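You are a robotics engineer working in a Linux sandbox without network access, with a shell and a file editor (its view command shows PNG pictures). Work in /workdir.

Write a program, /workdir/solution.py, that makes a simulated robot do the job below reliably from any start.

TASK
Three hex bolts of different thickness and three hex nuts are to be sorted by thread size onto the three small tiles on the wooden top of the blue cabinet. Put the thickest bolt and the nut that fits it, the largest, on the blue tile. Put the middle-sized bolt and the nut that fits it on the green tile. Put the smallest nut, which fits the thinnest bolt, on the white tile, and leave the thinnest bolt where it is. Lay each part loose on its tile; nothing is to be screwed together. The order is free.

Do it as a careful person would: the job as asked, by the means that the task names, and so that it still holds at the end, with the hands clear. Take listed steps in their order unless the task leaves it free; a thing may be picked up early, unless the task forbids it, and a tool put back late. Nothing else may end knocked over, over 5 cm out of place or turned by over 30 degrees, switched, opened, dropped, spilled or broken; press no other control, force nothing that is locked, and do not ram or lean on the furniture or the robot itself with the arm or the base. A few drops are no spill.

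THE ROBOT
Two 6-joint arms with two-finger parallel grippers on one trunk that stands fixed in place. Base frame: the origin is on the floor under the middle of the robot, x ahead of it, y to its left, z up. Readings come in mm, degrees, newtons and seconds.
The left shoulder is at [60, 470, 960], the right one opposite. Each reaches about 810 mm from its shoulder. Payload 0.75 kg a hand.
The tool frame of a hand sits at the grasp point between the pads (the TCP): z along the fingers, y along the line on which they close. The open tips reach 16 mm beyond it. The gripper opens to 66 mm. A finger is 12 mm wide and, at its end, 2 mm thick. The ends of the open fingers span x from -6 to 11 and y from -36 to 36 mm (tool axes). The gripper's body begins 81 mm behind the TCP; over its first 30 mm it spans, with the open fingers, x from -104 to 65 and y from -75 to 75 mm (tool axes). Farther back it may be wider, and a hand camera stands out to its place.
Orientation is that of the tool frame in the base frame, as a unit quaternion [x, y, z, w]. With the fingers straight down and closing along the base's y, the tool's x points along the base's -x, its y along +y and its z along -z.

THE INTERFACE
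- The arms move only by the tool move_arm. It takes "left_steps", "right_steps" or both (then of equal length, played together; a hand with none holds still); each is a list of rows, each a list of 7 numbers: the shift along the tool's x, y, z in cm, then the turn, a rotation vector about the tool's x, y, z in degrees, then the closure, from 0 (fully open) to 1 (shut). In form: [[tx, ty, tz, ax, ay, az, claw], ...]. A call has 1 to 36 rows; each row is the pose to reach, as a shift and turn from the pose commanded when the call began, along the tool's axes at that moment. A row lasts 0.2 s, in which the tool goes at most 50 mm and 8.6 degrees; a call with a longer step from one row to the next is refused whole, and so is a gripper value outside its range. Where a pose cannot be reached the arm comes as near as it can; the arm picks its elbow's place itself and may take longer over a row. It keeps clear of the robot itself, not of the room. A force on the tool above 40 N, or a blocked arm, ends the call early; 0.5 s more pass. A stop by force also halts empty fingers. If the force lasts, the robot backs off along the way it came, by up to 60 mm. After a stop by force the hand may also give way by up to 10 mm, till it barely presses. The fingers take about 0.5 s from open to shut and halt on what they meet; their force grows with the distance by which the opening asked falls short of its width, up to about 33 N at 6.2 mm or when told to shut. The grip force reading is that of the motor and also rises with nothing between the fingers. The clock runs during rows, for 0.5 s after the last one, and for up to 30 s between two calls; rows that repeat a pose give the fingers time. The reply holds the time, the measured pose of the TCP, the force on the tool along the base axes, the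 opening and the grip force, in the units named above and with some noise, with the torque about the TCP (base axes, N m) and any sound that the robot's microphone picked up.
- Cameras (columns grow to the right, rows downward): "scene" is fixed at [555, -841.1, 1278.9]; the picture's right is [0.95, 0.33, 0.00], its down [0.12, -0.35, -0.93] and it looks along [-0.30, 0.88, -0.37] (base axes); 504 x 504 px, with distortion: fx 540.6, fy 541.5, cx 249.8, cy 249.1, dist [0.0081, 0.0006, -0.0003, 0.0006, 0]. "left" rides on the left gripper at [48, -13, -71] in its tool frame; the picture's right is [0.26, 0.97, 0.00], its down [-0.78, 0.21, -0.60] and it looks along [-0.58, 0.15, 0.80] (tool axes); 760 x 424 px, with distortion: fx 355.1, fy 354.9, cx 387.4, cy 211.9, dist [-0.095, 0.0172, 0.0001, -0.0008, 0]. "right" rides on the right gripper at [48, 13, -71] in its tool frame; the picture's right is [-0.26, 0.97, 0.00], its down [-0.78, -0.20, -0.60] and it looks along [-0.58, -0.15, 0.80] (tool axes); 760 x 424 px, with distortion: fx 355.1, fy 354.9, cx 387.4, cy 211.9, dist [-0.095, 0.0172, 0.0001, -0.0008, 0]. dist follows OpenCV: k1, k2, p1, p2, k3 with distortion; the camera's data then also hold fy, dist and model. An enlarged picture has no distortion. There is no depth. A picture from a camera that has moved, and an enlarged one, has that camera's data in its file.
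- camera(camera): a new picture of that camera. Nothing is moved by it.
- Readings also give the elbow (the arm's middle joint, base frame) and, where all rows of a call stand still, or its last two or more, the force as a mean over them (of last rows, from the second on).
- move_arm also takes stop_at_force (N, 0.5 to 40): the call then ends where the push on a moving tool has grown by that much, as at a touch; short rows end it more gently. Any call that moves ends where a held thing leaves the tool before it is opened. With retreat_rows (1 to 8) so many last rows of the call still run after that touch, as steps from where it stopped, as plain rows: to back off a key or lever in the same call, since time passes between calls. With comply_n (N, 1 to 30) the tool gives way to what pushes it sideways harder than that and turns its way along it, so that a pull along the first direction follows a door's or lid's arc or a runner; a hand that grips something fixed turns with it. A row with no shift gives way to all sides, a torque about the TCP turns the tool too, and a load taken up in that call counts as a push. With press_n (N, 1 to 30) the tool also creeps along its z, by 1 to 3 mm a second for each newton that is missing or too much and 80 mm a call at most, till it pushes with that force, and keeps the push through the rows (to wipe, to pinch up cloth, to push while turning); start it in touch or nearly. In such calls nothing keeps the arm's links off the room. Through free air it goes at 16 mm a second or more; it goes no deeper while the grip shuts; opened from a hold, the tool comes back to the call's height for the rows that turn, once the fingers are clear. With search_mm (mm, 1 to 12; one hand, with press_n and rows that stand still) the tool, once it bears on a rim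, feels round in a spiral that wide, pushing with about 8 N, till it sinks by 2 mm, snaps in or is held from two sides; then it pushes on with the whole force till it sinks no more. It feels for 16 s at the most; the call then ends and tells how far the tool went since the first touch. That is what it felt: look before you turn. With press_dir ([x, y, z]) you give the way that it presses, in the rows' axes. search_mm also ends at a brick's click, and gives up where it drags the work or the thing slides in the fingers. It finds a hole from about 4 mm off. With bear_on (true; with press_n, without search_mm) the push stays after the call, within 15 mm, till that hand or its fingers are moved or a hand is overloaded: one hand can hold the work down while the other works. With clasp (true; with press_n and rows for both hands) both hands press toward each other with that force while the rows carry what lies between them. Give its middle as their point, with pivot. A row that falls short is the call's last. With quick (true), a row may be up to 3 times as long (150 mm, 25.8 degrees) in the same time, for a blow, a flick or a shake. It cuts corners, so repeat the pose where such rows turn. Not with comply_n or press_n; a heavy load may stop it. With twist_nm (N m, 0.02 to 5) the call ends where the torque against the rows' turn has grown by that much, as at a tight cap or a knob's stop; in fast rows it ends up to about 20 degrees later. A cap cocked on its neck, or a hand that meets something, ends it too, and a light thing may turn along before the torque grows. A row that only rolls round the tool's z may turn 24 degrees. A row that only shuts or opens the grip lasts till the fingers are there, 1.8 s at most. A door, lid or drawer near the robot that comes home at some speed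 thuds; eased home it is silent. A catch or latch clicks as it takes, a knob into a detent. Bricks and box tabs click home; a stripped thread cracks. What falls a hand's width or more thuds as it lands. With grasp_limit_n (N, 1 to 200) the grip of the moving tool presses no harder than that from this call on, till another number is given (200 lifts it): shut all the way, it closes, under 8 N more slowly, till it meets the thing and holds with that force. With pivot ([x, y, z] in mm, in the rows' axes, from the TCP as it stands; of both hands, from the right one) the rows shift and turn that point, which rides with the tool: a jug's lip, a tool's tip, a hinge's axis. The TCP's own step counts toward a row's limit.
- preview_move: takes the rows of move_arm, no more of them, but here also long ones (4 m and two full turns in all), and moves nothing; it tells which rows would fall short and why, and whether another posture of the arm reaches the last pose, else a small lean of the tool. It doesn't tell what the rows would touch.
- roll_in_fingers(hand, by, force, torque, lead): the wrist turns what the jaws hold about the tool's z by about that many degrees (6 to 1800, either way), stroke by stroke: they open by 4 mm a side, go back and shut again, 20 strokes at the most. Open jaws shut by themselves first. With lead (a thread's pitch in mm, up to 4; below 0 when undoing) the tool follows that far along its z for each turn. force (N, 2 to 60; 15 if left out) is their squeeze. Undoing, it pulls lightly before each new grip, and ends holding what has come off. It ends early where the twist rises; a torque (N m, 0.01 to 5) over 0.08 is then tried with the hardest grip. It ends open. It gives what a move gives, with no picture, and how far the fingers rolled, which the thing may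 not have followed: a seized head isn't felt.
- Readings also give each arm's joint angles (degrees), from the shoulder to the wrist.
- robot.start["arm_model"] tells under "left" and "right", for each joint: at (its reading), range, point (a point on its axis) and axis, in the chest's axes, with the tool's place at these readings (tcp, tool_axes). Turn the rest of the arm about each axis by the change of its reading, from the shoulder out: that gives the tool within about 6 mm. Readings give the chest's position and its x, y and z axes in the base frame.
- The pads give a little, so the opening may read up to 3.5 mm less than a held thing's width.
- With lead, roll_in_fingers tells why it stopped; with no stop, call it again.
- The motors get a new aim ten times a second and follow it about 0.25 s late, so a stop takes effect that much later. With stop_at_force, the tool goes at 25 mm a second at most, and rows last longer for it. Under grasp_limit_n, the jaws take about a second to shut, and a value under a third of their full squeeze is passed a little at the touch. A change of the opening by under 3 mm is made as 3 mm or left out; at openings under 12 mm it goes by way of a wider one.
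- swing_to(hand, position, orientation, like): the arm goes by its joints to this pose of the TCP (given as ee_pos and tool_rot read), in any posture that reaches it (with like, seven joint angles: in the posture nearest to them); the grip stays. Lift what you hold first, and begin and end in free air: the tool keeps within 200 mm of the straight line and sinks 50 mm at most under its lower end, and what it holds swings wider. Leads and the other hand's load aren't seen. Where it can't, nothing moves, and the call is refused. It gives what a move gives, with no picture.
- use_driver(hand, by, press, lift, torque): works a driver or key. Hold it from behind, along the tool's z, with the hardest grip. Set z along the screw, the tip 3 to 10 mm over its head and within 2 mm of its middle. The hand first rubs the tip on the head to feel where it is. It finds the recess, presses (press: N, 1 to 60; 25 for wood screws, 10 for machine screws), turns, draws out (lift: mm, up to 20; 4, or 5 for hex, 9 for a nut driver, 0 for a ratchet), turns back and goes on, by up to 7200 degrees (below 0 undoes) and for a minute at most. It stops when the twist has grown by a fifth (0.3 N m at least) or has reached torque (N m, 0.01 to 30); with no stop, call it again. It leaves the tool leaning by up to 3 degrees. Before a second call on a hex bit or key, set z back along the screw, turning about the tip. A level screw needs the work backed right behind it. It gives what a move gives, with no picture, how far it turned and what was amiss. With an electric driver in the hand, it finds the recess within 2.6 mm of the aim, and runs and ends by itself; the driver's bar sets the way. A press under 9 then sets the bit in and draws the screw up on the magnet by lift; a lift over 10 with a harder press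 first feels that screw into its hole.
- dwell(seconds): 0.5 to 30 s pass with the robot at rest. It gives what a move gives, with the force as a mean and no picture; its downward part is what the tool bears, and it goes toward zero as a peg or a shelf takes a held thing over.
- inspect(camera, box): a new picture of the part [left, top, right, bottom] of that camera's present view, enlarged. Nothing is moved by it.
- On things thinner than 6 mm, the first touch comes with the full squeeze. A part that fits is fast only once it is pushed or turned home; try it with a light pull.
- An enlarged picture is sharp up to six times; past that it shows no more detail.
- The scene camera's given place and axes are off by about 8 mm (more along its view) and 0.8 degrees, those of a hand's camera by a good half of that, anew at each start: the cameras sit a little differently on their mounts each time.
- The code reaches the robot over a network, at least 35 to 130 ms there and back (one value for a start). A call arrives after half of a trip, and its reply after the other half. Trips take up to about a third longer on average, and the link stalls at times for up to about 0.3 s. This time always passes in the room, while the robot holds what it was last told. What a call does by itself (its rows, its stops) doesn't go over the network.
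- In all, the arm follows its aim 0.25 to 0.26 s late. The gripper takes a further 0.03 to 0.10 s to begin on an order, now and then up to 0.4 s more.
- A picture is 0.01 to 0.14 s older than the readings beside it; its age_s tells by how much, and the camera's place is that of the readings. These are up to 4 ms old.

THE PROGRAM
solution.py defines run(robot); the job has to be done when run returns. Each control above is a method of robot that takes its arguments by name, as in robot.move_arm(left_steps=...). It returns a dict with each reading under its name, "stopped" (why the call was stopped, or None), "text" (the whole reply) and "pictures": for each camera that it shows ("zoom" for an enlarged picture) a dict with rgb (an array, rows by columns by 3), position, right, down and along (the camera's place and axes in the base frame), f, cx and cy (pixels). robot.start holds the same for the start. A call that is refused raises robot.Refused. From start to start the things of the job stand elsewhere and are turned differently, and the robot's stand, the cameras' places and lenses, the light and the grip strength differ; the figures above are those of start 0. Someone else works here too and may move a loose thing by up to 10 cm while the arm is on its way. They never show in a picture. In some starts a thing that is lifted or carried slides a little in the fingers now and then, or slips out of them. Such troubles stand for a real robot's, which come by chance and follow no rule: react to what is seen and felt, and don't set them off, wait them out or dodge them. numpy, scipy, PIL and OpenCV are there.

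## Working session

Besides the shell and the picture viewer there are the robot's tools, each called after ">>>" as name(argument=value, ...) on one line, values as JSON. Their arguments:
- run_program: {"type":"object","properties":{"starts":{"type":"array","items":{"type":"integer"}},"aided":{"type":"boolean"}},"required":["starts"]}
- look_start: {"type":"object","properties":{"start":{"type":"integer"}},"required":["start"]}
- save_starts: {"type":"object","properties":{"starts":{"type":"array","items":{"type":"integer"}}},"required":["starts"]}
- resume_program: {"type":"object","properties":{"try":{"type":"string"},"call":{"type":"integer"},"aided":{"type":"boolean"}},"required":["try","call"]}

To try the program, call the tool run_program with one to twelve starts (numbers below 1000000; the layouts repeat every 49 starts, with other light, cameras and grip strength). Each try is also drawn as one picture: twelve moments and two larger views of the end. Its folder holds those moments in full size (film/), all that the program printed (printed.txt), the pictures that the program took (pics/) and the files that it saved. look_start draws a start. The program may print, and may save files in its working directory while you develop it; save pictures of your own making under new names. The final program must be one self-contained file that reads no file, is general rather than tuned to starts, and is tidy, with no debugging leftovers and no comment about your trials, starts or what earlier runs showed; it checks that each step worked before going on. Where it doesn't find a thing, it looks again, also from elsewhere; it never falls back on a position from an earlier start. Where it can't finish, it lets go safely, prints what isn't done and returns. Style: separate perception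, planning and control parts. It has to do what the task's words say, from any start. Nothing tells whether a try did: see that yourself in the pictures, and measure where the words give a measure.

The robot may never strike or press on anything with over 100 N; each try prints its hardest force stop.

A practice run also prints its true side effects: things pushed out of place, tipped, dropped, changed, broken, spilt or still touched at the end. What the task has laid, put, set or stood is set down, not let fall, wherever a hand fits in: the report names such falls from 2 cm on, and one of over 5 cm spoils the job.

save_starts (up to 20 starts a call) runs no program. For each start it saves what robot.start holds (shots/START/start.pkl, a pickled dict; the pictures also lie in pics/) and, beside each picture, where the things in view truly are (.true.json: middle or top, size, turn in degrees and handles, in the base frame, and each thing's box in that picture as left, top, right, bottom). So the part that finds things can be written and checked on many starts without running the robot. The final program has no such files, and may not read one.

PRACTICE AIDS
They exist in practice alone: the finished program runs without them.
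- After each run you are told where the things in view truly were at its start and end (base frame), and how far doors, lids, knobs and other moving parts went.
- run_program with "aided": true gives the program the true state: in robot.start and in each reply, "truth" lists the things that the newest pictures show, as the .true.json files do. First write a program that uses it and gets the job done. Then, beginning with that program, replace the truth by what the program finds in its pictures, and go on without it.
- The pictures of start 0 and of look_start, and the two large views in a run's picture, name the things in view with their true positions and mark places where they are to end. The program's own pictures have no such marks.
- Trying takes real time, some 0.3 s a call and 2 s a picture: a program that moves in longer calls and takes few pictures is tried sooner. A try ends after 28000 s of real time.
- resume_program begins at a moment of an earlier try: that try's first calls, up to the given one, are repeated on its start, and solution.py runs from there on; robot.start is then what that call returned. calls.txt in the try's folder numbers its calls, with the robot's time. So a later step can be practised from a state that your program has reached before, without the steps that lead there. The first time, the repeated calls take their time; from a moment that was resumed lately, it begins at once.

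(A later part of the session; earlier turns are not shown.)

>>> run_program(starts=[1,2,3,5,6,7], aided=true)

```text
start 1: the program ran to its end; ended at 368 s after 248 calls; force stops 0; side effects: none; picture: runs/007_start1/film.png
truly, at the start (base frame, mm): size ten hex bolt middle [356.0, 261.0, 896.0], turned -149.0 degrees; wall tile middle [487.0, 215.0, 892.0], turned 85.0 degrees; size ten hex nut middle [310.0, 131.0, 892.0], turned 22.0 degrees; size eight hex bolt middle [334.0, 14.0, 894.0], turned -123.0 degrees; wall tile middle [483.0, -137.0, 892.0], turned -159.0 degrees; size eight hex nut middle [344.0, -51.0, 891.0], turned -161.0 degrees; size six hex nut middle [315.0, 60.0, 891.0], turned 155.0 degrees; wall tile middle [514.0, 42.0, 892.0], turned -24.0 degrees; tiling case right catch middle [339.0, 412.0, 986.0], turned to 0.0 degrees (shut 0.0, open 100.0); size six hex bolt middle [528.0, 36.0, 901.0], turned -114.0 degrees; spray bottle middle [650.0, 251.0, 1023.0], turned -90.0 degrees; top blue drawer middle [498.0, -27.0, 741.0], slid to 0.0 (shut 0.0, open 425.0); tiling case lid middle [478.0, 555.0, 1007.0], turned to -0.0 degrees (shut 0.0, open 100.0); tiling case middle [456.0, 548.0, 933.0], turned -86.0 degrees
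truly, at the end (base frame, mm): size ten hex bolt middle [491.0, 230.0, 904.0], turned -107.0 degrees; wall tile middle [486.0, 215.0, 892.0], turned 84.0 degrees; size ten hex nut middle [483.0, 166.0, 900.0], turned 50.0 degrees; size eight hex bolt middle [458.0, -144.0, 902.0], turned -157.0 degrees; wall tile middle [482.0, -136.0, 892.0], turned -158.0 degrees; size eight hex nut middle [516.0, -123.0, 899.0], turned -175.0 degrees; size six hex nut middle [486.0, 52.0, 899.0], turned 101.0 degrees; wall tile middle [514.0, 42.0, 892.0], turned -24.0 degrees; tiling case right catch middle [339.0, 412.0, 986.0], turned to 0.0 degrees (shut 0.0, open 100.0); tiling case lid middle [478.0, 555.0, 1007.0], turned to -0.0 degrees (shut 0.0, open 100.0); tiling case middle [456.0, 548.0, 933.0], turned -86.0 degrees
truly, parts that move: tiling case right catch turns from 0 (shut) to 100 (open) degrees: 0 at the start, 0 to 0 on the way, 0 at the end; top blue drawer slides from 0 (shut) to 425 (open) mm: 0 at the start, 0 to 0 on the way, 0 at the end; tiling case lid turns from 0 (shut) to 100 (open) degrees: -0 at the start, -0 to -0 on the way, -0 at the end; middle blue drawer slides from 0 (shut) to 425 (open) mm: 0 at the start, 0 to 0 on the way, 0 at the end

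start 2: the program ran to its end; ended at 340 s after 238 calls; force stops 0; side effects: none; picture: runs/007_start2/film.png
truly, at the start (base frame, mm): size ten hex bolt middle [350.0, 106.0, 896.0], turned 179.0 degrees; wall tile middle [488.0, 132.0, 892.0], turned -68.0 degrees; size ten hex nut middle [345.0, 6.0, 892.0], turned 54.0 degrees; size eight hex bolt middle [372.0, -103.0, 894.0], turned -16.0 degrees; wall tile middle [417.0, -274.0, 892.0], turned 178.0 degrees; size eight hex nut middle [310.0, -150.0, 891.0], turned -54.0 degrees; size six hex nut middle [324.0, -78.0, 891.0], turned -134.0 degrees; wall tile middle [497.0, -58.0, 892.0], turned 94.0 degrees; tiling case right catch middle [439.0, 331.0, 986.0], turned to 0.0 degrees (shut 0.0, open 100.0); size six hex bolt middle [495.0, -43.0, 901.0], turned 4.0 degrees; top blue drawer middle [498.0, -77.0, 741.0], slid to 0.0 (shut 0.0, open 425.0)
truly, at the end (base frame, mm): size ten hex bolt middle [483.0, 141.0, 904.0], turned 126.0 degrees; wall tile middle [488.0, 132.0, 892.0], turned -68.0 degrees; size ten hex nut middle [502.0, 95.0, 900.0], turned 18.0 degrees; size eight hex bolt middle [413.0, -272.0, 902.0], turned 17.0 degrees; wall tile middle [417.0, -272.0, 892.0], turned 178.0 degrees; size eight hex nut middle [459.0, -264.0, 899.0], turned -74.0 degrees; size six hex nut middle [497.0, -90.0, 899.0], turned -138.0 degrees; wall tile middle [497.0, -58.0, 892.0], turned 94.0 degrees; tiling case right catch middle [439.0, 331.0, 986.0], turned to 0.0 degrees (shut 0.0, open 100.0); tiling case lid middle [578.0, 474.0, 1007.0], turned to -0.0 degrees (shut 0.0, open 100.0); tiling case middle [556.0, 467.0, 933.0], turned -86.0 degrees
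truly, parts that move: tiling case right catch turns from 0 (shut) to 100 (open) degrees: 0 at the start, 0 to 0 on the way, 0 at the end; top blue drawer slides from 0 (shut) to 425 (open) mm: 0 at the start, 0 to 0 on the way, 0 at the end; tiling case left catch turns from 0 (shut) to 100 (open) degrees: 0 at the start, 0 to 0 on the way, 0 at the end; tiling case lid turns from 0 (shut) to 100 (open) degrees: -0 at the start, -0 to -0 on the way, -0 at the end; middle blue drawer slides from 0 (shut) to 425 (open) mm: 0 at the start, 0 to 0 on the way, 0 at the end

start 3: the program ran to its end; ended at 287 s after 207 calls; force stops 0; side effects: none; picture: runs/007_start3/film.png
truly, at the start (base frame, mm): size ten hex bolt middle [412.0, 234.0, 896.0], turned 71.0 degrees; wall tile middle [557.0, 179.0, 892.0], turned 52.0 degrees; size ten hex nut middle [342.0, 125.0, 892.0], turned -170.0 degrees; size eight hex bolt middle [355.0, -62.0, 894.0], turned 29.0 degrees; wall tile middle [542.0, -172.0, 892.0], turned 173.0 degrees; size eight hex nut middle [494.0, -91.0, 891.0], turned -103.0 degrees; size six hex nut middle [410.0, 66.0, 891.0], turned -64.0 degrees; wall tile middle [536.0, 16.0, 892.0], turned 5.0 degrees; tiling case right catch middle [439.0, 362.0, 986.0], turned to 0.0 degrees (shut 0.0, open 100.0); size six hex bolt middle [551.0, 18.0, 901.0], turned -85.0 degrees; top blue drawer middle [448.0, -77.0, 741.0], slid to 0.0 (shut 0.0, open 425.0)
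truly, at the end (base frame, mm): size ten hex bolt middle [524.0, 145.0, 904.0], turned -39.0 degrees; wall tile middle [555.0, 176.0, 892.0], turned 52.0 degrees; size ten hex nut middle [567.0, 182.0, 900.0], turned -156.0 degrees; size eight hex bolt middle [522.0, -175.0, 902.0], turned 6.0 degrees; wall tile middle [544.0, -177.0, 892.0], turned 173.0 degrees; size eight hex nut middle [590.0, -183.0, 899.0], turned -118.0 degrees; size six hex nut middle [491.0, 8.0, 899.0], turned -77.0 degrees; wall tile middle [534.0, 15.0, 892.0], turned 5.0 degrees; tiling case left catch middle [421.0, 617.0, 986.0], turned to 0.0 degrees (shut 0.0, open 100.0); tiling case right catch middle [439.0, 362.0, 986.0], turned to 0.0 degrees (shut 0.0, open 100.0); tiling case lid middle [578.0, 505.0, 1007.0], turned to -0.0 degrees (shut 0.0, open 100.0); tiling case middle [556.0, 498.0, 933.0], turned -86.0 degrees
truly, parts that move: tiling case right catch turns from 0 (shut) to 100 (open) degrees: 0 at the start, 0 to 0 on the way, 0 at the end; top blue drawer slides from 0 (shut) to 425 (open) mm: 0 at the start, 0 to 0 on the way, 0 at the end; tiling case left catch turns from 0 (shut) to 100 (open) degrees: 0 at the start, 0 to 0 on the way, 0 at the end; tiling case lid turns from 0 (shut) to 100 (open) degrees: -0 at the start, -0 to -0 on the way, -0 at the end

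start 5: the program ran to its end; ended at 302 s after 202 calls; force stops 0; side effects: none; picture: runs/007_start5/film.png
truly, at the start (base frame, mm): size ten hex bolt middle [336.0, 104.0, 896.0], turned 75.0 degrees; wall tile middle [485.0, 118.0, 892.0], turned -175.0 degrees; size ten hex nut middle [305.0, 34.0, 892.0], turned 52.0 degrees; size eight hex bolt middle [324.0, -134.0, 894.0], turned 155.0 degrees; wall tile middle [492.0, -206.0, 892.0], turned -106.0 degrees; size eight hex nut middle [312.0, -266.0, 891.0], turned -57.0 degrees; size six hex nut middle [309.0, -27.0, 891.0], turned -20.0 degrees; wall tile middle [413.0, -22.0, 892.0], turned 170.0 degrees; tiling case right catch middle [389.0, 285.0, 986.0], turned to 0.0 degrees (shut 0.0, open 100.0); size six hex bolt middle [398.0, -20.0, 901.0], turned 80.0 degrees; tiling case lid middle [528.0, 428.0, 1007.0], turned to -0.0 degrees (shut 0.0, open 100.0); top blue drawer middle [448.0, -27.0, 741.0], slid to 0.0 (shut 0.0, open 425.0); tiling case middle [506.0, 421.0, 933.0], turned -86.0 degrees; spray bottle middle [700.0, 123.0, 1023.0], turned -90.0 degrees
truly, at the end (base frame, mm): size ten hex bolt middle [468.0, 117.0, 904.0], turned -173.0 degrees; wall tile middle [485.0, 118.0, 892.0], turned -175.0 degrees; size ten hex nut middle [528.0, 122.0, 900.0], turned 100.0 degrees; size eight hex bolt middle [498.0, -172.0, 902.0], turned -122.0 degrees; wall tile middle [491.0, -206.0, 892.0], turned -106.0 degrees; size eight hex nut middle [484.0, -227.0, 899.0], turned 27.0 degrees; size six hex nut middle [445.0, -29.0, 899.0], turned 16.0 degrees; wall tile middle [413.0, -22.0, 892.0], turned 170.0 degrees; tiling case lid middle [528.0, 428.0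, 1007.0], turned to -0.0 degrees (shut 0.0, open 100.0); tiling case right catch middle [389.0, 285.0, 986.0], turned to 0.0 degrees (shut 0.0, open 100.0); tiling case middle [506.0, 421.0, 933.0], turned -86.0 degrees
truly, parts that move: tiling case right catch turns from 0 (shut) to 100 (open) degrees: 0 at the start, 0 to 0 on the way, 0 at the end; tiling case lid turns from 0 (shut) to 100 (open) degrees: -0 at the start, -0 to -0 on the way, -0 at the end; top blue drawer slides from 0 (shut) to 425 (open) mm: 0 at the start, 0 to 0 on the way, 0 at the end; tiling case left catch turns from 0 (shut) to 100 (open) degrees: 0 at the start, 0 to 0 on the way, 0 at the end; middle blue drawer slides from 0 (shut) to 425 (open) mm: 0 at the start, 0 to 0 on the way, 0 at the end

start 6: the program ran to its end; ended at 296 s after 200 calls; force stops 0; side effects: none; picture: runs/007_start6/film.png
truly, at the start (base frame, mm): size ten hex bolt middle [315.0, 211.0, 896.0], turned -127.0 degrees; wall tile middle [502.0, 185.0, 892.0], turned -134.0 degrees; size ten hex nut middle [281.0, 89.0, 892.0], turned 95.0 degrees; size eight hex bolt middle [352.0, -78.0, 894.0], turned -58.0 degrees; wall tile middle [537.0, -151.0, 892.0], turned 165.0 degrees; size eight hex nut middle [374.0, -166.0, 891.0], turned 157.0 degrees; size six hex nut middle [371.0, -20.0, 891.0], turned -73.0 degrees; wall tile middle [474.0, 1.0, 892.0], turned 29.0 degrees; size six hex bolt middle [487.0, 9.0, 901.0], turned -61.0 degrees; tiling case right catch middle [389.0, 415.0, 986.0], turned to 0.0 degrees (shut 0.0, open 100.0); top blue drawer middle [448.0, -77.0, 741.0], slid to 0.0 (shut 0.0, open 425.0); spray bottle middle [700.0, 252.0, 1023.0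], turned -90.0 degrees
truly, at the end (base frame, mm): size ten hex bolt middle [483.0, 171.0, 904.0], turned 40.0 degrees; wall tile middle [500.0, 188.0, 892.0], turned -134.0 degrees; size ten hex nut middle [529.0, 217.0, 900.0], turned 105.0 degrees; size eight hex bolt middle [507.0, -142.0, 902.0], turned -159.0 degrees; wall tile middle [537.0, -151.0, 892.0], turned 165.0 degrees; size eight hex nut middle [567.0, -159.0, 899.0], turned 123.0 degrees; size six hex nut middle [435.0, -21.0, 899.0], turned -38.0 degrees; wall tile middle [474.0, 1.0, 892.0], turned 29.0 degrees; tiling case lid middle [528.0, 558.0, 1007.0], turned to -0.0 degrees (shut 0.0, open 100.0); tiling case middle [506.0, 551.0, 933.0], turned -86.0 degrees
truly, parts that move: tiling case right catch turns from 0 (shut) to 100 (open) degrees: 0 at the start, 0 to 0 on the way, 0 at the end; top blue drawer slides from 0 (shut) to 425 (open) mm: 0 at the start, 0 to 0 on the way, 0 at the end; tiling case lid turns from 0 (shut) to 100 (open) degrees: -0 at the start, -0 to -0 on the way, -0 at the end; tiling case left catch turns from 0 (shut) to 100 (open) degrees: 0 at the start, 0 to 0 on the way, 0 at the end

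start 7: the program ran to its end; ended at 425 s after 304 calls; force stops 1, the hardest at 43 N; side effects: none; picture: runs/007_start7/film.png
truly, at the start (base frame, mm): size ten hex bolt middle [271.0, 346.0, 896.0], turned 96.0 degrees; wall tile middle [474.0, 381.0, 892.0], turned -78.0 degrees; size ten hex nut middle [305.0, 319.0, 892.0], turned -100.0 degrees; size eight hex bolt middle [291.0, 115.0, 894.0], turned 155.0 degrees; wall tile middle [372.0, -22.0, 892.0], turned -80.0 degrees; size eight hex nut middle [271.0, 7.0, 891.0], turned 20.0 degrees; size six hex nut middle [316.0, 178.0, 891.0], turned -101.0 degrees; wall tile middle [456.0, 207.0, 892.0], turned -158.0 degrees; tiling case right catch middle [389.0, 583.0, 986.0], turned to 0.0 degrees (shut 0.0, open 100.0); size six hex bolt middle [442.0, 201.0, 901.0], turned 112.0 degrees
truly, at the end (base frame, mm): size ten hex bolt middle [483.0, 333.0, 904.0], turned 10.0 degrees; wall tile middle [475.0, 378.0, 892.0], turned -78.0 degrees; size ten hex nut middle [472.0, 398.0, 900.0], turned -100.0 degrees; size eight hex bolt middle [375.0, -2.0, 902.0], turned 104.0 degrees; wall tile middle [371.0, -21.0, 892.0], turned -80.0 degrees; size eight hex nut middle [378.0, -65.0, 899.0], turned 11.0 degrees; size six hex nut middle [484.0, 216.0, 899.0], turned -63.0 degrees; wall tile middle [455.0, 205.0, 892.0], turned -159.0 degrees; tiling case right catch middle [389.0, 583.0, 986.0], turned to 0.0 degrees (shut 0.0, open 100.0); tiling case lid middle [528.0, 726.0, 1007.0], turned to -0.0 degrees (shut 0.0, open 100.0); tiling case middle [506.0, 719.0, 933.0], turned -86.0 degrees
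truly, parts that move: tiling case right catch turns from 0 (shut) to 100 (open) degrees: 0 at the start, 0 to 0 on the way, 0 at the end; tiling case left catch turns from 0 (shut) to 100 (open) degrees: 0 at the start, 0 to 0 on the way, 0 at the end; tiling case lid turns from 0 (shut) to 100 (open) degrees: -0 at the start, -0 to -0 on the way, -0 at the end; spray bottle trigger turns from 0 (shut) to 20 (open) degrees: -0 at the start, -0 to -0 on the way, -0 at the end; top blue drawer slides from 0 (shut) to 425 (open) mm: 0 at the start, 0 to 0 on the way, 0 at the end; middle blue drawer slides from 0 (shut) to 425 (open) mm: 0 at the start, 0 to 0 on the way, 0 at the end
M10 bolt: the left arm stopped: stopped in row 3 (left hand): the held thing left the tool; the commanded pose is now the measured one; looking again.
M10 bolt: the left arm stopped: stopped in row 1 (left hand): the force on the tool passed its limit at 43 N (the readings are from after the stop); the commanded pose is now the measured one; looking again.
```

```bash
cd /workdir; ls; ls runs | tail -20; wc -l dev/src/*.py; cat dev/build.sh dev/dev.sh dev/wrap.py dev/ed.py
```

```text
dev
pics
runs
shots
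solution.py
start0
002_start1
003_start0
003_start2
003_start6
004_start0
004_start14
004_start16
004_start4
004_start8
005_start4
006_start0
006_start14
006_start16
006_start8
007_start1
007_start2
007_start3
007_start5
007_start6
007_start7
   97 dev/src/10_geometry.py
  135 dev/src/20_models.py
  182 dev/src/30_views.py
  270 dev/src/40_finding.py
  201 dev/src/45_survey.py
   76 dev/src/50_kinematics.py
  187 dev/src/60_planning.py
  115 dev/src/70_control.py
  197 dev/src/80_hand.py
 1460 total
#!/bin/sh
cd /workdir/dev; cat src/[0-9]*.py > core.py
#!/bin/sh
cd /workdir/dev; ./build.sh; cat core.py wrap.py > ../solution.py; cd ..; python3 -B -c "import solution"


# ---------------------------------------------------------------- dev logging
import pickle as _pk, time as _tm, traceback as _tb
np.set_printoptions(suppress=True,precision=1,linewidth=200,floatmode='fixed')
_T=[];_R=[];_S={'t':0,'n':0,'truth':{}}
def _log(*a): _T.append(f"{_S['n']:3d} {_S['t']:6.1f} "+' '.join(str(x) for x in a))
def _nm(m): return m.name[0][0]+str(m.name[1])+'*'*(not m.usual)
def _pv(v): return dict(png=cv2.imencode('.png',v.rgb)[1],lens=v.lens,pose=v.pose.copy(),free=np.packbits(v.free))
def _pp(p): return (MODELS.index(p.model),p.pose,p.score)
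class _Rec:
    def __init__(s,robot): s.r=robot; s.start=robot.start; s.Refused=robot.Refused; s.see(s.start)
    def see(s,o):
        _S['t']=o.get('t',_S['t'])
        for t in o.get('truth',[]):
            if 'hex' in t['name']:
                old=_S['truth'].get(t['name'])
                if old and np.linalg.norm(np.subtract(old['centre'],t['centre']))>2.5: _log('   TRUTH',t['name'],old['centre'],'->',t['centre'],t.get('yaw'))
                _S['truth'][t['name']]=t
    def __getattr__(s,n):
        f=getattr(s.r,n)
        def g(**k):
            try: o=f(**k)
            except s.Refused as e: _log('REFUSED',n,e); raise
            _S['n']+=1; s.see(o)
            if o.get('stopped'): _log('STOPPED',o['stopped'],'|',o['text'][:300].replace('\n',' / '))
            elif n=='move_arm':
                ex=[l for l in o['text'].split('\n') if l and not l.startswith(('t:','left','right','chest','truth'))]
                if ex and ex!=_S.get('ex'): _log('   text',' / '.join(ex)[:300])
                _S['ex']=ex
            return o
        return g
def _wrap(owner,name,after,before=None):
    f=owner[name] if isinstance(owner,dict) else getattr(owner,name)
    def g(*a,**k):
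        if before: before(*a,**k)
        r=f(*a,**k); after(r,*a,**k); return r
    if isinstance(owner,dict): owner[name]=g
    else: setattr(owner,name,g)
_G=globals()
def _a(r,v,e,ms,reach,rise):
    _log('sight',len(_R),_nm(e.model),'->',_nm(r.model),f'{r.score:.2f}','d',r.place-e.place,'yaw %.0f'%wrapped(r.heading-e.heading,e.model.symmetry),'tilt',np.degrees(r.pose[:2,2]))
    _R.append(dict(kind='part',view=_pv(v),exp=_pp(e),models=[MODELS.index(m) for m in ms],reach=reach,rise=rise,res=[_pp(r)]))
_wrap(_G,'sight_part',_a)
def _a(r,v,e):
    _log('tile',len(_R),e.colour,None if r is None else (r.place-e.place,round(wrapped(heading(r.pose[:,0])-heading(e.pose[:,0])))))
    _R.append(dict(kind='tile',view=_pv(v),colour=e.colour,exp=e.pose,tiles={} if r is None else {r.colour:r.pose}))
_wrap(_G,'sight_tile',_a)
_wrap(_G,'sight_fingers',lambda r,v,tip,o:_log('fingers %.2f'%r[1],(np.linalg.inv(tip)@r[0])[:3,3]))
def _b(c,*a): _S['k']=len(c.things)
def _a(r,c,v,t,*more):
    _log('  zoom',len(_R),t.round(),[[(_nm(p.model),round(float(p.score),2)) for p in f[:2]] for f in c.things[_S['k']:]])
    _R.append(dict(kind='zoom',view=_pv(v),target=t,centre=c.centre,tiles={k:t.pose for k,t in c.tiles.items()},res=[_pp(f[0]) for f in c.things[_S['k']:]]))
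_wrap(Chart,'add_things',_a,_b)
def _a(r,c,v):
    _log('full',len(_R),'level %.0f'%c.level,{k:t.place[:2].round() for k,t in c.tiles.items()})
    _R.append(dict(kind='full',view=_pv(v),centre=c.centre,tiles={k:t.pose for k,t in c.tiles.items()},truth=dict(_S['truth'])))
_wrap(Chart,'add_tiles',_a)
_wrap(Sorter,'survey',lambda c,s:_log('CHART',' '.join(f'{_nm(p.model)}:{p.score:.2f}{p.place.round().astype(int)}' for p in sorted(c.parts.values(),key=lambda p:p.model.name)),'missing',c.missing()))
def _st(s): return f'{s.place.round()} facing {wrapped(s.facing):.0f} lean {s.lean} roll {s.roll} open {s.opening:.0f} cost {s.cost:.1f}'
_wrap(_G,'plan_transfer',lambda t,*a:_log('PLAN',_nm(t.part.model),t.side,'| pick',_st(t.pick),'| drop',_st(t.drop),t.tile and t.tile.colour,'total %.1f'%t.cost))
_wrap(Arm,'move',lambda r,a,*g,**k:_log('      mv',a.side[0],g[-1][:3,3],'err',a.tip[:3,3]-g[-1][:3,3],'F',a.force,'w',a.opening))
_wrap(Arm,'grip',lambda r,a,o:_log('grip',round(o,1),'w',a.opening,'tip',a.tip[:3,3],'F',a.force))
_wrap(Arm,'touch_down',lambda r,a,g,**k:_log('touch',a.tip[:3,3]-g[:3,3],'origin',a.origin,'tilt',a.tilt[:2]))
def print(*a,_p=print): _log('PRINT',*a); _p(*a)
_run=run
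def run(robot):
    t0=_tm.process_time()
    try: _run(_Rec(robot))
    except BaseException: _log(_tb.format_exc()); raise
    finally:
        _log('END cpu %.0f'%(_tm.process_time()-t0))
        open('trace.txt','w').write('\n'.join(_T)+'\n'); _pk.dump(_R,open('rec.pkl','wb'))
import glob
def sub(a,b):
    hits=[f for f in sorted(glob.glob('/workdir/dev/src/*.py'))+['/workdir/dev/wrap.py'] if a in open(f).read()]
    assert len(hits)==1 and open(hits[0]).read().count(a)==1,(hits,a)
    s=open(hits[0]).read(); open(hits[0],'w').write(s.replace(a,b))
def between(a,z,b):
    hits=[f for f in sorted(glob.glob('/workdir/dev/src/*.py')) if a in open(f).read()]
    assert len(hits)==1,(hits,a)
    s=open(hits[0]).read(); i=s.index(a); j=s.index(z,i) if z else len(s); open(hits[0],'w').write(s[:i]+b+s[j:])
```

```bash
cd /workdir/dev; cat src/10_geometry.py src/20_models.py src/30_views.py
```

```text
import functools
import itertools
from collections import Counter
from contextlib import suppress
from dataclasses import dataclass, replace

import cv2
import numpy as np
from scipy.optimize import linear_sum_assignment
from scipy.spatial import cKDTree
from scipy.spatial.transform import Rotation

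# =============================================================================
# The job and its things
# =============================================================================

JOB = [(("bolt", 10), "blue"), (("nut", 10), "blue"),
       (("bolt", 8), "green"), (("nut", 8), "green"),
       (("nut", 6), "white")]

NAMES = [(kind, size) for kind in ("nut", "bolt") for size in (6, 8, 10)]
FLATS, BORE, NUT_HEIGHT, HEAD_HEIGHT = 1.6, 0.76, 0.85, 0.7  # times the thread size
SHANK_LENGTH = 35.0
TILE_LENGTH, TILE_WIDTH, TILE_HEIGHT = 150.0, 75.0, 8.0

FULL_OPENING = 66.0
TIP_REACH = 16.0
SIDES = {"left": 1, "right": -1}
UP = np.array([0.0, 0.0, 1.0])


class Setback(Exception):
    """A step has not worked; the robot has to look afresh and plan anew."""


# =============================================================================
# Geometry
# =============================================================================

def turn(axis, degrees):
    """The pose that turns about the x, y or z axis."""
    i, j = {"x": (1, 2), "y": (2, 0), "z": (0, 1)}[axis]
    cos, sin = np.cos(np.radians(degrees)), np.sin(np.radians(degrees))
    pose = np.eye(4)
    pose[i, i], pose[i, j], pose[j, i], pose[j, j] = cos, -sin, sin, cos
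    return pose


def shift(x, y, z):
    pose = np.eye(4)
    pose[:3, 3] = x, y, z
    return pose


def nudged(pose, by=(0, 0, 0), spin=(0, 0, 0)):
    """The pose shifted, and turned about its own origin, along the outer axes."""
    result = pose.copy()
    result[:3, :3] = Rotation.from_rotvec(spin, degrees=True).as_matrix() @ pose[:3, :3]
    result[:3, 3] += by
    return result


def spin_between(pose, other):
    """The rotation vector, in the outer axes, that turns `pose` into `other`."""
    return Rotation.from_matrix(other[:3, :3] @ pose[:3, :3].T).as_rotvec(degrees=True)


def carry(pose, points):
    return np.asarray(points, float) @ pose[:3, :3].T + pose[:3, 3]


def heading(vector):
    return np.degrees(np.arctan2(vector[1], vector[0]))


def wrapped(degrees, period=360.0):
    return (degrees + period / 2) % period - period / 2


def unit(vectors):
    return vectors / np.maximum(np.linalg.norm(vectors, axis=-1, keepdims=True), 1e-9)


def flat_distance(a, b):
    return np.linalg.norm(np.asarray(a)[..., :2] - np.asarray(b)[..., :2], axis=-1)


def sample_segments(segments, spacing):
    """Evenly spaced points on line segments, and the direction at each."""
    points, directions = [], []
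    for a, b in segments:
        count = max(1, round(np.linalg.norm(b - a) / spacing))
        points.append(a + (np.arange(count)[:, None] + 0.5) / count * (b - a))
        directions.append(np.tile(unit(b - a), (count, 1)))
    return np.vstack(points), np.vstack(directions)


# =============================================================================
# Perception: models of the parts
# =============================================================================

class Prism:
    """A regular prism along the x axis of `pose`, with a flat side down."""

    def __init__(self, sides, width, start, end, pose):
        self.width, self.round = width, sides > 6
        self.ends = carry(pose, [[start, 0, 0], [end, 0, 0]])
        faces = np.arange(sides) * 2 * np.pi / sides
        corners = faces + np.pi / sides
        radius = width / 2 / np.cos(np.pi / sides)
        self.rims = [carry(pose, np.c_[np.full(sides, x), radius * np.sin(corners),
                                       radius * np.cos(corners)]) for x in (start, end)]
        normals = np.vstack([np.c_[0 * faces, np.sin(faces), np.cos(faces)], [-1, 0, 0], [1, 0, 0]])
        self.normals = normals @ pose[:3, :3].T
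        self.offsets = np.r_[np.full(sides, width / 2), -start, end] + self.normals @ pose[:3, 3]

    def rim_edges(self):
        return [edge for rim in self.rims for edge in zip(rim, np.roll(rim, 1, axis=0))]

    def side_edges(self, eye):
        """The long edges; of a round prism, the two that bound it as seen from `eye`."""
        if not self.round:
            return list(zip(*self.rims))
        aside = unit(np.cross(self.ends[1] - self.ends[0], eye - self.ends[0])) * self.width / 2
        return [self.ends + aside, self.ends - aside]

    def hides(self, points, eye):
        depth = self.offsets - 0.1 - points @ self.normals.T
        rate = (eye - points) @ self.normals.T + 1e-9
        enters = np.where(rate < 0, depth / rate, 0).max(axis=1)
        leaves = np.where(rate > 0, depth / rate, 1).min(axis=1)
        return np.maximum(enters, 0) < leaves


class Model:
    """A nut or bolt as it rests on the plane z = 0, to be pinched above the origin along y."""

    def __init__(self, kind, size, lying):
        flats, nut_height, head_height = FLATS * size, NUT_HEIGHT * size, HEAD_HEIGHT * size
        self.name, self.kind, self.lying = (kind, size), kind, lying
        self.usual = lying == (kind == "bolt")
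        upright = turn("y", -90) @ turn("x", 30)
        bore = []
        if kind == "nut":
            rest = shift(0, -nut_height / 2, flats / 2) @ turn("z", 90) if lying else upright
            self.prisms = [Prism(6, flats, 0, nut_height, rest)]
            bore = Prism(6, BORE * size, 0, nut_height, rest).rim_edges()
            self.grip_width = nut_height if lying else flats
            self.symmetry = 180 if lying else 60
        else:
            droop = np.degrees(np.arctan2((flats - size) / 2, SHANK_LENGTH))
            rest = shift(0, 0, head_height) @ upright
            if lying:
                rest = shift(-0.37 * SHANK_LENGTH, 0, flats / 2) @ turn("y", droop)
            self.prisms = [Prism(6, flats, -head_height, 0, rest),
                           Prism(16, size, 0, SHANK_LENGTH, rest)]
            self.grip_width = size if lying else flats
            self.symmetry = 360 if lying else 60
        self.grip_headings = range(0, 360, 180 if lying else 60)
        self.points = np.vstack([ring for prism in self.prisms
                                 for ring in np.linspace(*prism.rims, 7 if prism.round else 2)])
        self.middle = (self.points.min(axis=0) + self.points.max(axis=0)) / 2
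        self.height = self.points[:, 2].max()
        self.radius = np.linalg.norm(self.points - self.middle, axis=1).max()
        self.heading_step = min(6, round(75 / self.radius))
        rims = [edge for prism in self.prisms for edge in prism.rim_edges()]
        self.edges = sample_segments(rims + bore + self.prisms[0].side_edges(None), flats / 10)

    def outline(self, eye):
        """Points on the edges that can be seen from `eye`, and the edges' directions."""
        points, directions = self.edges
        for shank in self.prisms[1:]:
            more = sample_segments(shank.side_edges(eye), 3.0)
            points, directions = np.vstack([points, more[0]]), np.vstack([directions, more[1]])
        hidden = np.any([prism.hides(points, eye) for prism in self.prisms], axis=0)
        end_on = np.abs(directions @ unit(eye - self.middle)) > 0.94
        return points[~hidden & ~end_on], directions[~hidden & ~end_on]


MODELS = [Model(*name, lying) for name in NAMES for lying in (False, True)]


class FingerTips:
    """The outline of both fingertips as a hand's camera sees it, in the frame between the tips."""

    HALF_WIDTH, THICKNESS = 5.0, 2.0

    def __init__(self, opening):
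        near = np.array([self.HALF_WIDTH, opening / 2, 0])
        far, outer = near * [-1, 1, 1], near + [0, self.THICKNESS, 0]
        edges = np.array([[near, far], [near, outer],
                          [outer, outer + [2.4, 3.7, -10]], [far, far + [-3.3, 0.9, -10]]])
        self.edges = sample_segments(np.vstack([edges, edges * [1, -1, 1]]), 1.0)
        self.middle = np.zeros(3)
        bulk = np.array([[x * half_width, opening / 2 + y, z] for x in (-1, 1)
                         for half_width, thickness, z in ((5.5, 2.5, 0), (17, 19, -40))
                         for y in (-0.3, thickness)])
        root = np.array([[x, opening / 2 + y, z] for x in (-25, 14) for y in (2, 45) for z in (-38, -70)])
        self.hulls = [hull * [1, y, 1] for hull in (bulk, root) for y in (-1, 1)]

    def outline(self, eye):
        return self.edges


@dataclass
class Part:
    model: Model
    pose: np.ndarray
    score: float

    @property
    def place(self):
        return self.pose[:3, 3]

    @property
    def middle(self):
        return carry(self.pose, self.model.middle)

    @property
    def points(self):
        return carry(self.pose, self.model.points)

    @property
    def heading(self):
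        return heading(self.pose[:, 0])

    def contains(self, point):
        local = carry(np.linalg.inv(self.pose), point)
        return any((prism.normals @ local < prism.offsets + 2).all() for prism in self.model.prisms)



# =============================================================================
# Perception: cameras, pictures and edge fitting
# =============================================================================

class Camera:
    """The lens of a picture, standing at `pose` or else where the picture says."""

    def __init__(self, picture, pose=None):
        self.lens = np.array([[picture["f"], 0, picture["cx"]],
                              [0, picture.get("fy", picture["f"]), picture["cy"]], [0, 0, 1.0]])
        self.distortion = np.asarray(picture.get("dist", np.zeros(5)), float)
        self.size = np.array(picture["rgb"].shape[1::-1])
        if pose is None:
            pose = shift(*picture["position"])
            pose[:3, :3] = Rotation.from_matrix(
                np.c_[picture["right"], picture["down"], picture["along"]]).as_matrix()
        self.pose = pose

    @property
    def eye(self):
        return self.pose[:3, 3]

    def project(self, points):
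        seen = (np.asarray(points, float) - self.eye) @ self.pose[:3, :3] @ self.lens.T
        return seen[..., :2] / np.maximum(seen[..., 2:], 1.0)

    def on_level(self, pixels, height):
        """Where the rays through these pixels meet the level plane at `height`."""
        pixels = np.asarray(pixels, float)
        rays = np.concatenate([pixels, np.ones_like(pixels[..., :1])], axis=-1)
        rays = rays @ np.linalg.inv(self.lens).T @ self.pose[:3, :3].T
        return self.eye + rays * (height - self.eye[2]) / np.minimum(rays[..., 2:], -1e-3)

    def scale(self, point):
        """Pixels per mm at a point."""
        return self.lens[0, 0] / max((point - self.eye) @ self.pose[:3, 2], 1.0)

    def shows(self, points, margin=0):
        pixels = self.project(points)
        return ((pixels >= margin) & (pixels <= self.size - 1 - margin)).all(axis=-1)

    def box_around(self, point, radius):
        """The part of the raw picture that holds a ball around the point."""
        seen = (point - self.eye) @ self.pose[:3, :3]
        pixel = cv2.projectPoints(seen[None], np.zeros(3), np.zeros(3),
                                  self.lens, self.distortion)[0].ravel()
        half = np.clip(radius * self.scale(point), self.size.min() / 12, self.size.min() / 2)
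        pixel = np.clip(pixel, half, self.size - half)
        return [int(value) for value in np.r_[pixel - half, pixel + half]]


class View(Camera):
    """A picture without distortion. `free` marks where the robot's fingers are not in the way."""

    def __init__(self, picture, pose=None, blockers=()):
        super().__init__(picture, pose)
        self.rgb = np.ascontiguousarray(picture["rgb"], dtype=np.uint8)
        if self.distortion.any():
            self.rgb = cv2.undistort(self.rgb, self.lens, self.distortion)
        self.free = np.ones(self.rgb.shape[:2], bool)
        for hull in blockers:
            self.free &= ~self.cover(hull)
        image = self.rgb.astype(np.float32)
        detail = cv2.GaussianBlur(image, (0, 0), 1.0) - 0.8 * cv2.GaussianBlur(image, (0, 0), 3.0)
        slopes = [cv2.Sobel(detail, -1, *order) for order in ((1, 0), (0, 1))]
        steepness = np.sqrt((slopes[0] ** 2 + slopes[1] ** 2).sum(axis=2))
        clear_edge = 6.0 + 2.0 * np.median(steepness)
        self.slopes = [slope / clear_edge for slope in slopes]

    def cover(self, points):
        """The pixels that the convex hull of these points covers."""
        mask = np.zeros(self.rgb.shape[:2], np.uint8)
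        pixels = np.clip(self.project(points), -2e4, 2e4).round().astype(np.int32)
        return cv2.fillConvexPoly(mask, cv2.convexHull(pixels), 1) > 0

    def edge_pixels(self, shape, pose):
        """Visible edge points of a shape: places, pixels and unit normals in the picture."""
        points, directions = shape.outline(carry(np.linalg.inv(pose), self.eye))
        places = carry(pose, points)
        pixels = self.project(places)
        along = unit(self.project(carry(pose, points + 0.1 * directions)) - pixels)
        return places, pixels, along[:, ::-1] * [1, -1]

    def edge_strength(self, pixels, normals, offsets):
        """How strong an edge runs across each normal at each offset; 1 is a clear edge."""
        spots = pixels[:, None] + offsets[None, :, None] * normals[:, None]
        across = 0
        for step in (-1.5, 0, 1.5):
            at = (spots + step * normals[:, None, ::-1] * [1, -1]).astype(np.float32)
            for axis, slope in enumerate(self.slopes):
                across += cv2.remap(slope, at, None, cv2.INTER_CUBIC) * normals[:, axis, None, None]
        return np.linalg.norm(across, axis=2) / 3

    def is_free(self, pixels):
        inside = ((pixels >= 0) & (pixels <= self.size - 1)).all(axis=-1)
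        at = np.clip(pixels, 0, self.size - 1).round().astype(int)
        return inside & self.free[at[..., 1], at[..., 0]]


def saturated(strength):
    return strength ** 2 / (1 + strength ** 2)


class EdgeSearch:
    """Slides outlines over a window of a view to find where most edges agree with them."""

    DIRECTIONS = 12

    def __init__(self, view, centre, radius):
        self.view = view
        self.scale = view.scale(centre)
        self.cell = max(1, round(0.45 * self.scale))
        side = int(2 * radius * self.scale / self.cell) * self.cell
        self.corner = (view.project(centre) - side / 2).round()
        cut = np.c_[np.eye(2), -self.corner]
        slope_x, slope_y = (cv2.warpAffine(slope, cut, (side, side)) for slope in view.slopes)
        xx, xy, yy = ((a * b).sum(axis=2) for a, b in
                      ((slope_x, slope_x), (slope_x, slope_y), (slope_y, slope_y)))
        facing, strength = np.arctan2(2 * xy, xx - yy) / 2, saturated(np.sqrt(xx + yy) / 1.5)
        self.maps = np.array([
            cv2.resize(cv2.GaussianBlur(strength * np.cos(facing - angle) ** 16, (0, 0), 0.6 * self.cell),
                       None, fx=1 / self.cell, fy=1 / self.cell, interpolation=cv2.INTER_AREA)
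            for angle in np.arange(self.DIRECTIONS, dtype=np.float32) * np.pi / self.DIRECTIONS])

    def slide(self, shape, pose, reach):
        """The best agreement within `reach` mm of `pose`, and the shift in pixels that gives it."""
        _, pixels, normals = self.view.edge_pixels(shape, pose)
        facing = np.arctan2(normals[:, 1], normals[:, 0]) / np.pi * self.DIRECTIONS
        steps = int(np.ceil(reach * self.scale / self.cell))
        windows = np.lib.stride_tricks.sliding_window_view(self.maps, (2 * steps + 1,) * 2, (1, 2))
        cells = ((pixels + 0.5 - self.corner) // self.cell).astype(int) - steps
        cells = np.clip(cells, 0, windows.shape[1] - 1)
        total = windows[facing.round().astype(int) % self.DIRECTIONS, cells[:, 1], cells[:, 0]].mean(axis=0)
        row, column = np.unravel_index(total.argmax(), total.shape)
        return total[row, column], (np.array([column, row]) - steps) * self.cell


def fit_edges(view, shape, pose, give_z, give_tilt, give_yaw=30.0):
    """Draws a shape's outline onto the nearest edges. Returns its pose and the share that fits.

    The `give` values say by how many mm or degrees the first pose may be wrong.
    """
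    scale = view.scale(pose[:3, 3])
    stiffness = np.diag(1 / np.array([30, 30, give_z, give_tilt, give_tilt, give_yaw]) ** 2)
    change = np.zeros(6)
    for reach in np.maximum(1.2, scale * np.array([0.9, 0.7, 0.5, 0.35, 0.25, 0.18, 0.15])):
        places, pixels, normals = view.edge_pixels(shape, pose)
        offsets = np.linspace(-2 * reach, 2 * reach, 33)
        strength = view.edge_strength(pixels, normals, offsets)
        peak = (strength[:, 1:-1] >= strength[:, :-2]) & (strength[:, 1:-1] > strength[:, 2:])
        appeal = peak * saturated(strength[:, 1:-1] / 1.5) * np.exp(-(offsets[1:-1] / reach) ** 2 / 2)
        misfit = offsets[1:-1][appeal.argmax(axis=1)]
        weight = appeal.max(axis=1) ** 2 * view.is_free(pixels) / (0.8 * reach) ** 2
        motions = list(np.eye(3)) + [np.radians(np.cross(axis, places - pose[:3, 3])) for axis in np.eye(3)]
        effect = np.array([((view.project(places + 0.01 * motion) - pixels) * normals).sum(axis=1) / 0.01
                           for motion in motions])
        step = np.linalg.solve(effect * weight @ effect.T + stiffness,
                               effect * weight @ misfit - stiffness @ change)
        change += step
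        pose = nudged(pose, step[:3], step[3:])
    _, pixels, normals = view.edge_pixels(shape, pose)
    free = view.is_free(pixels)
    strength = view.edge_strength(pixels, normals, np.array([-2.5, 0, 2.5]))
    crest = np.maximum(0, strength[:, 1] - 0.8 * strength[:, ::2].max(axis=1))
    return pose, (saturated(1.5 * crest) * free).sum() / max(free.sum(), 0.6 * len(free))


def fit_part(search, model, middle, headings, reach, give_z, give_tilt):
    """The best fit of one model with its middle near `middle`."""
    def slid(start, angle, reach):
        rest = turn("z", angle) @ shift(*-model.middle)
        agreement, moved = search.slide(model, shift(*start) @ rest, reach)
        return Part(model, shift(*view.on_level(view.project(start) + moved, start[2])) @ rest, agreement)

    view = search.view
    trials = sorted((slid(middle, angle, reach) for angle in headings), key=lambda part: -part.score)
    # A long slide changes the perspective, so the best trials are slid once more.
    starts = [slid(part.middle, part.heading, 3.0) for part in trials[:2 + len(trials) // 30]]
    fits = [Part(model, *fit_edges(view, model, part.pose, give_z, give_tilt)) for part in starts]
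    return max(fits, key=lambda part: part.score)
```

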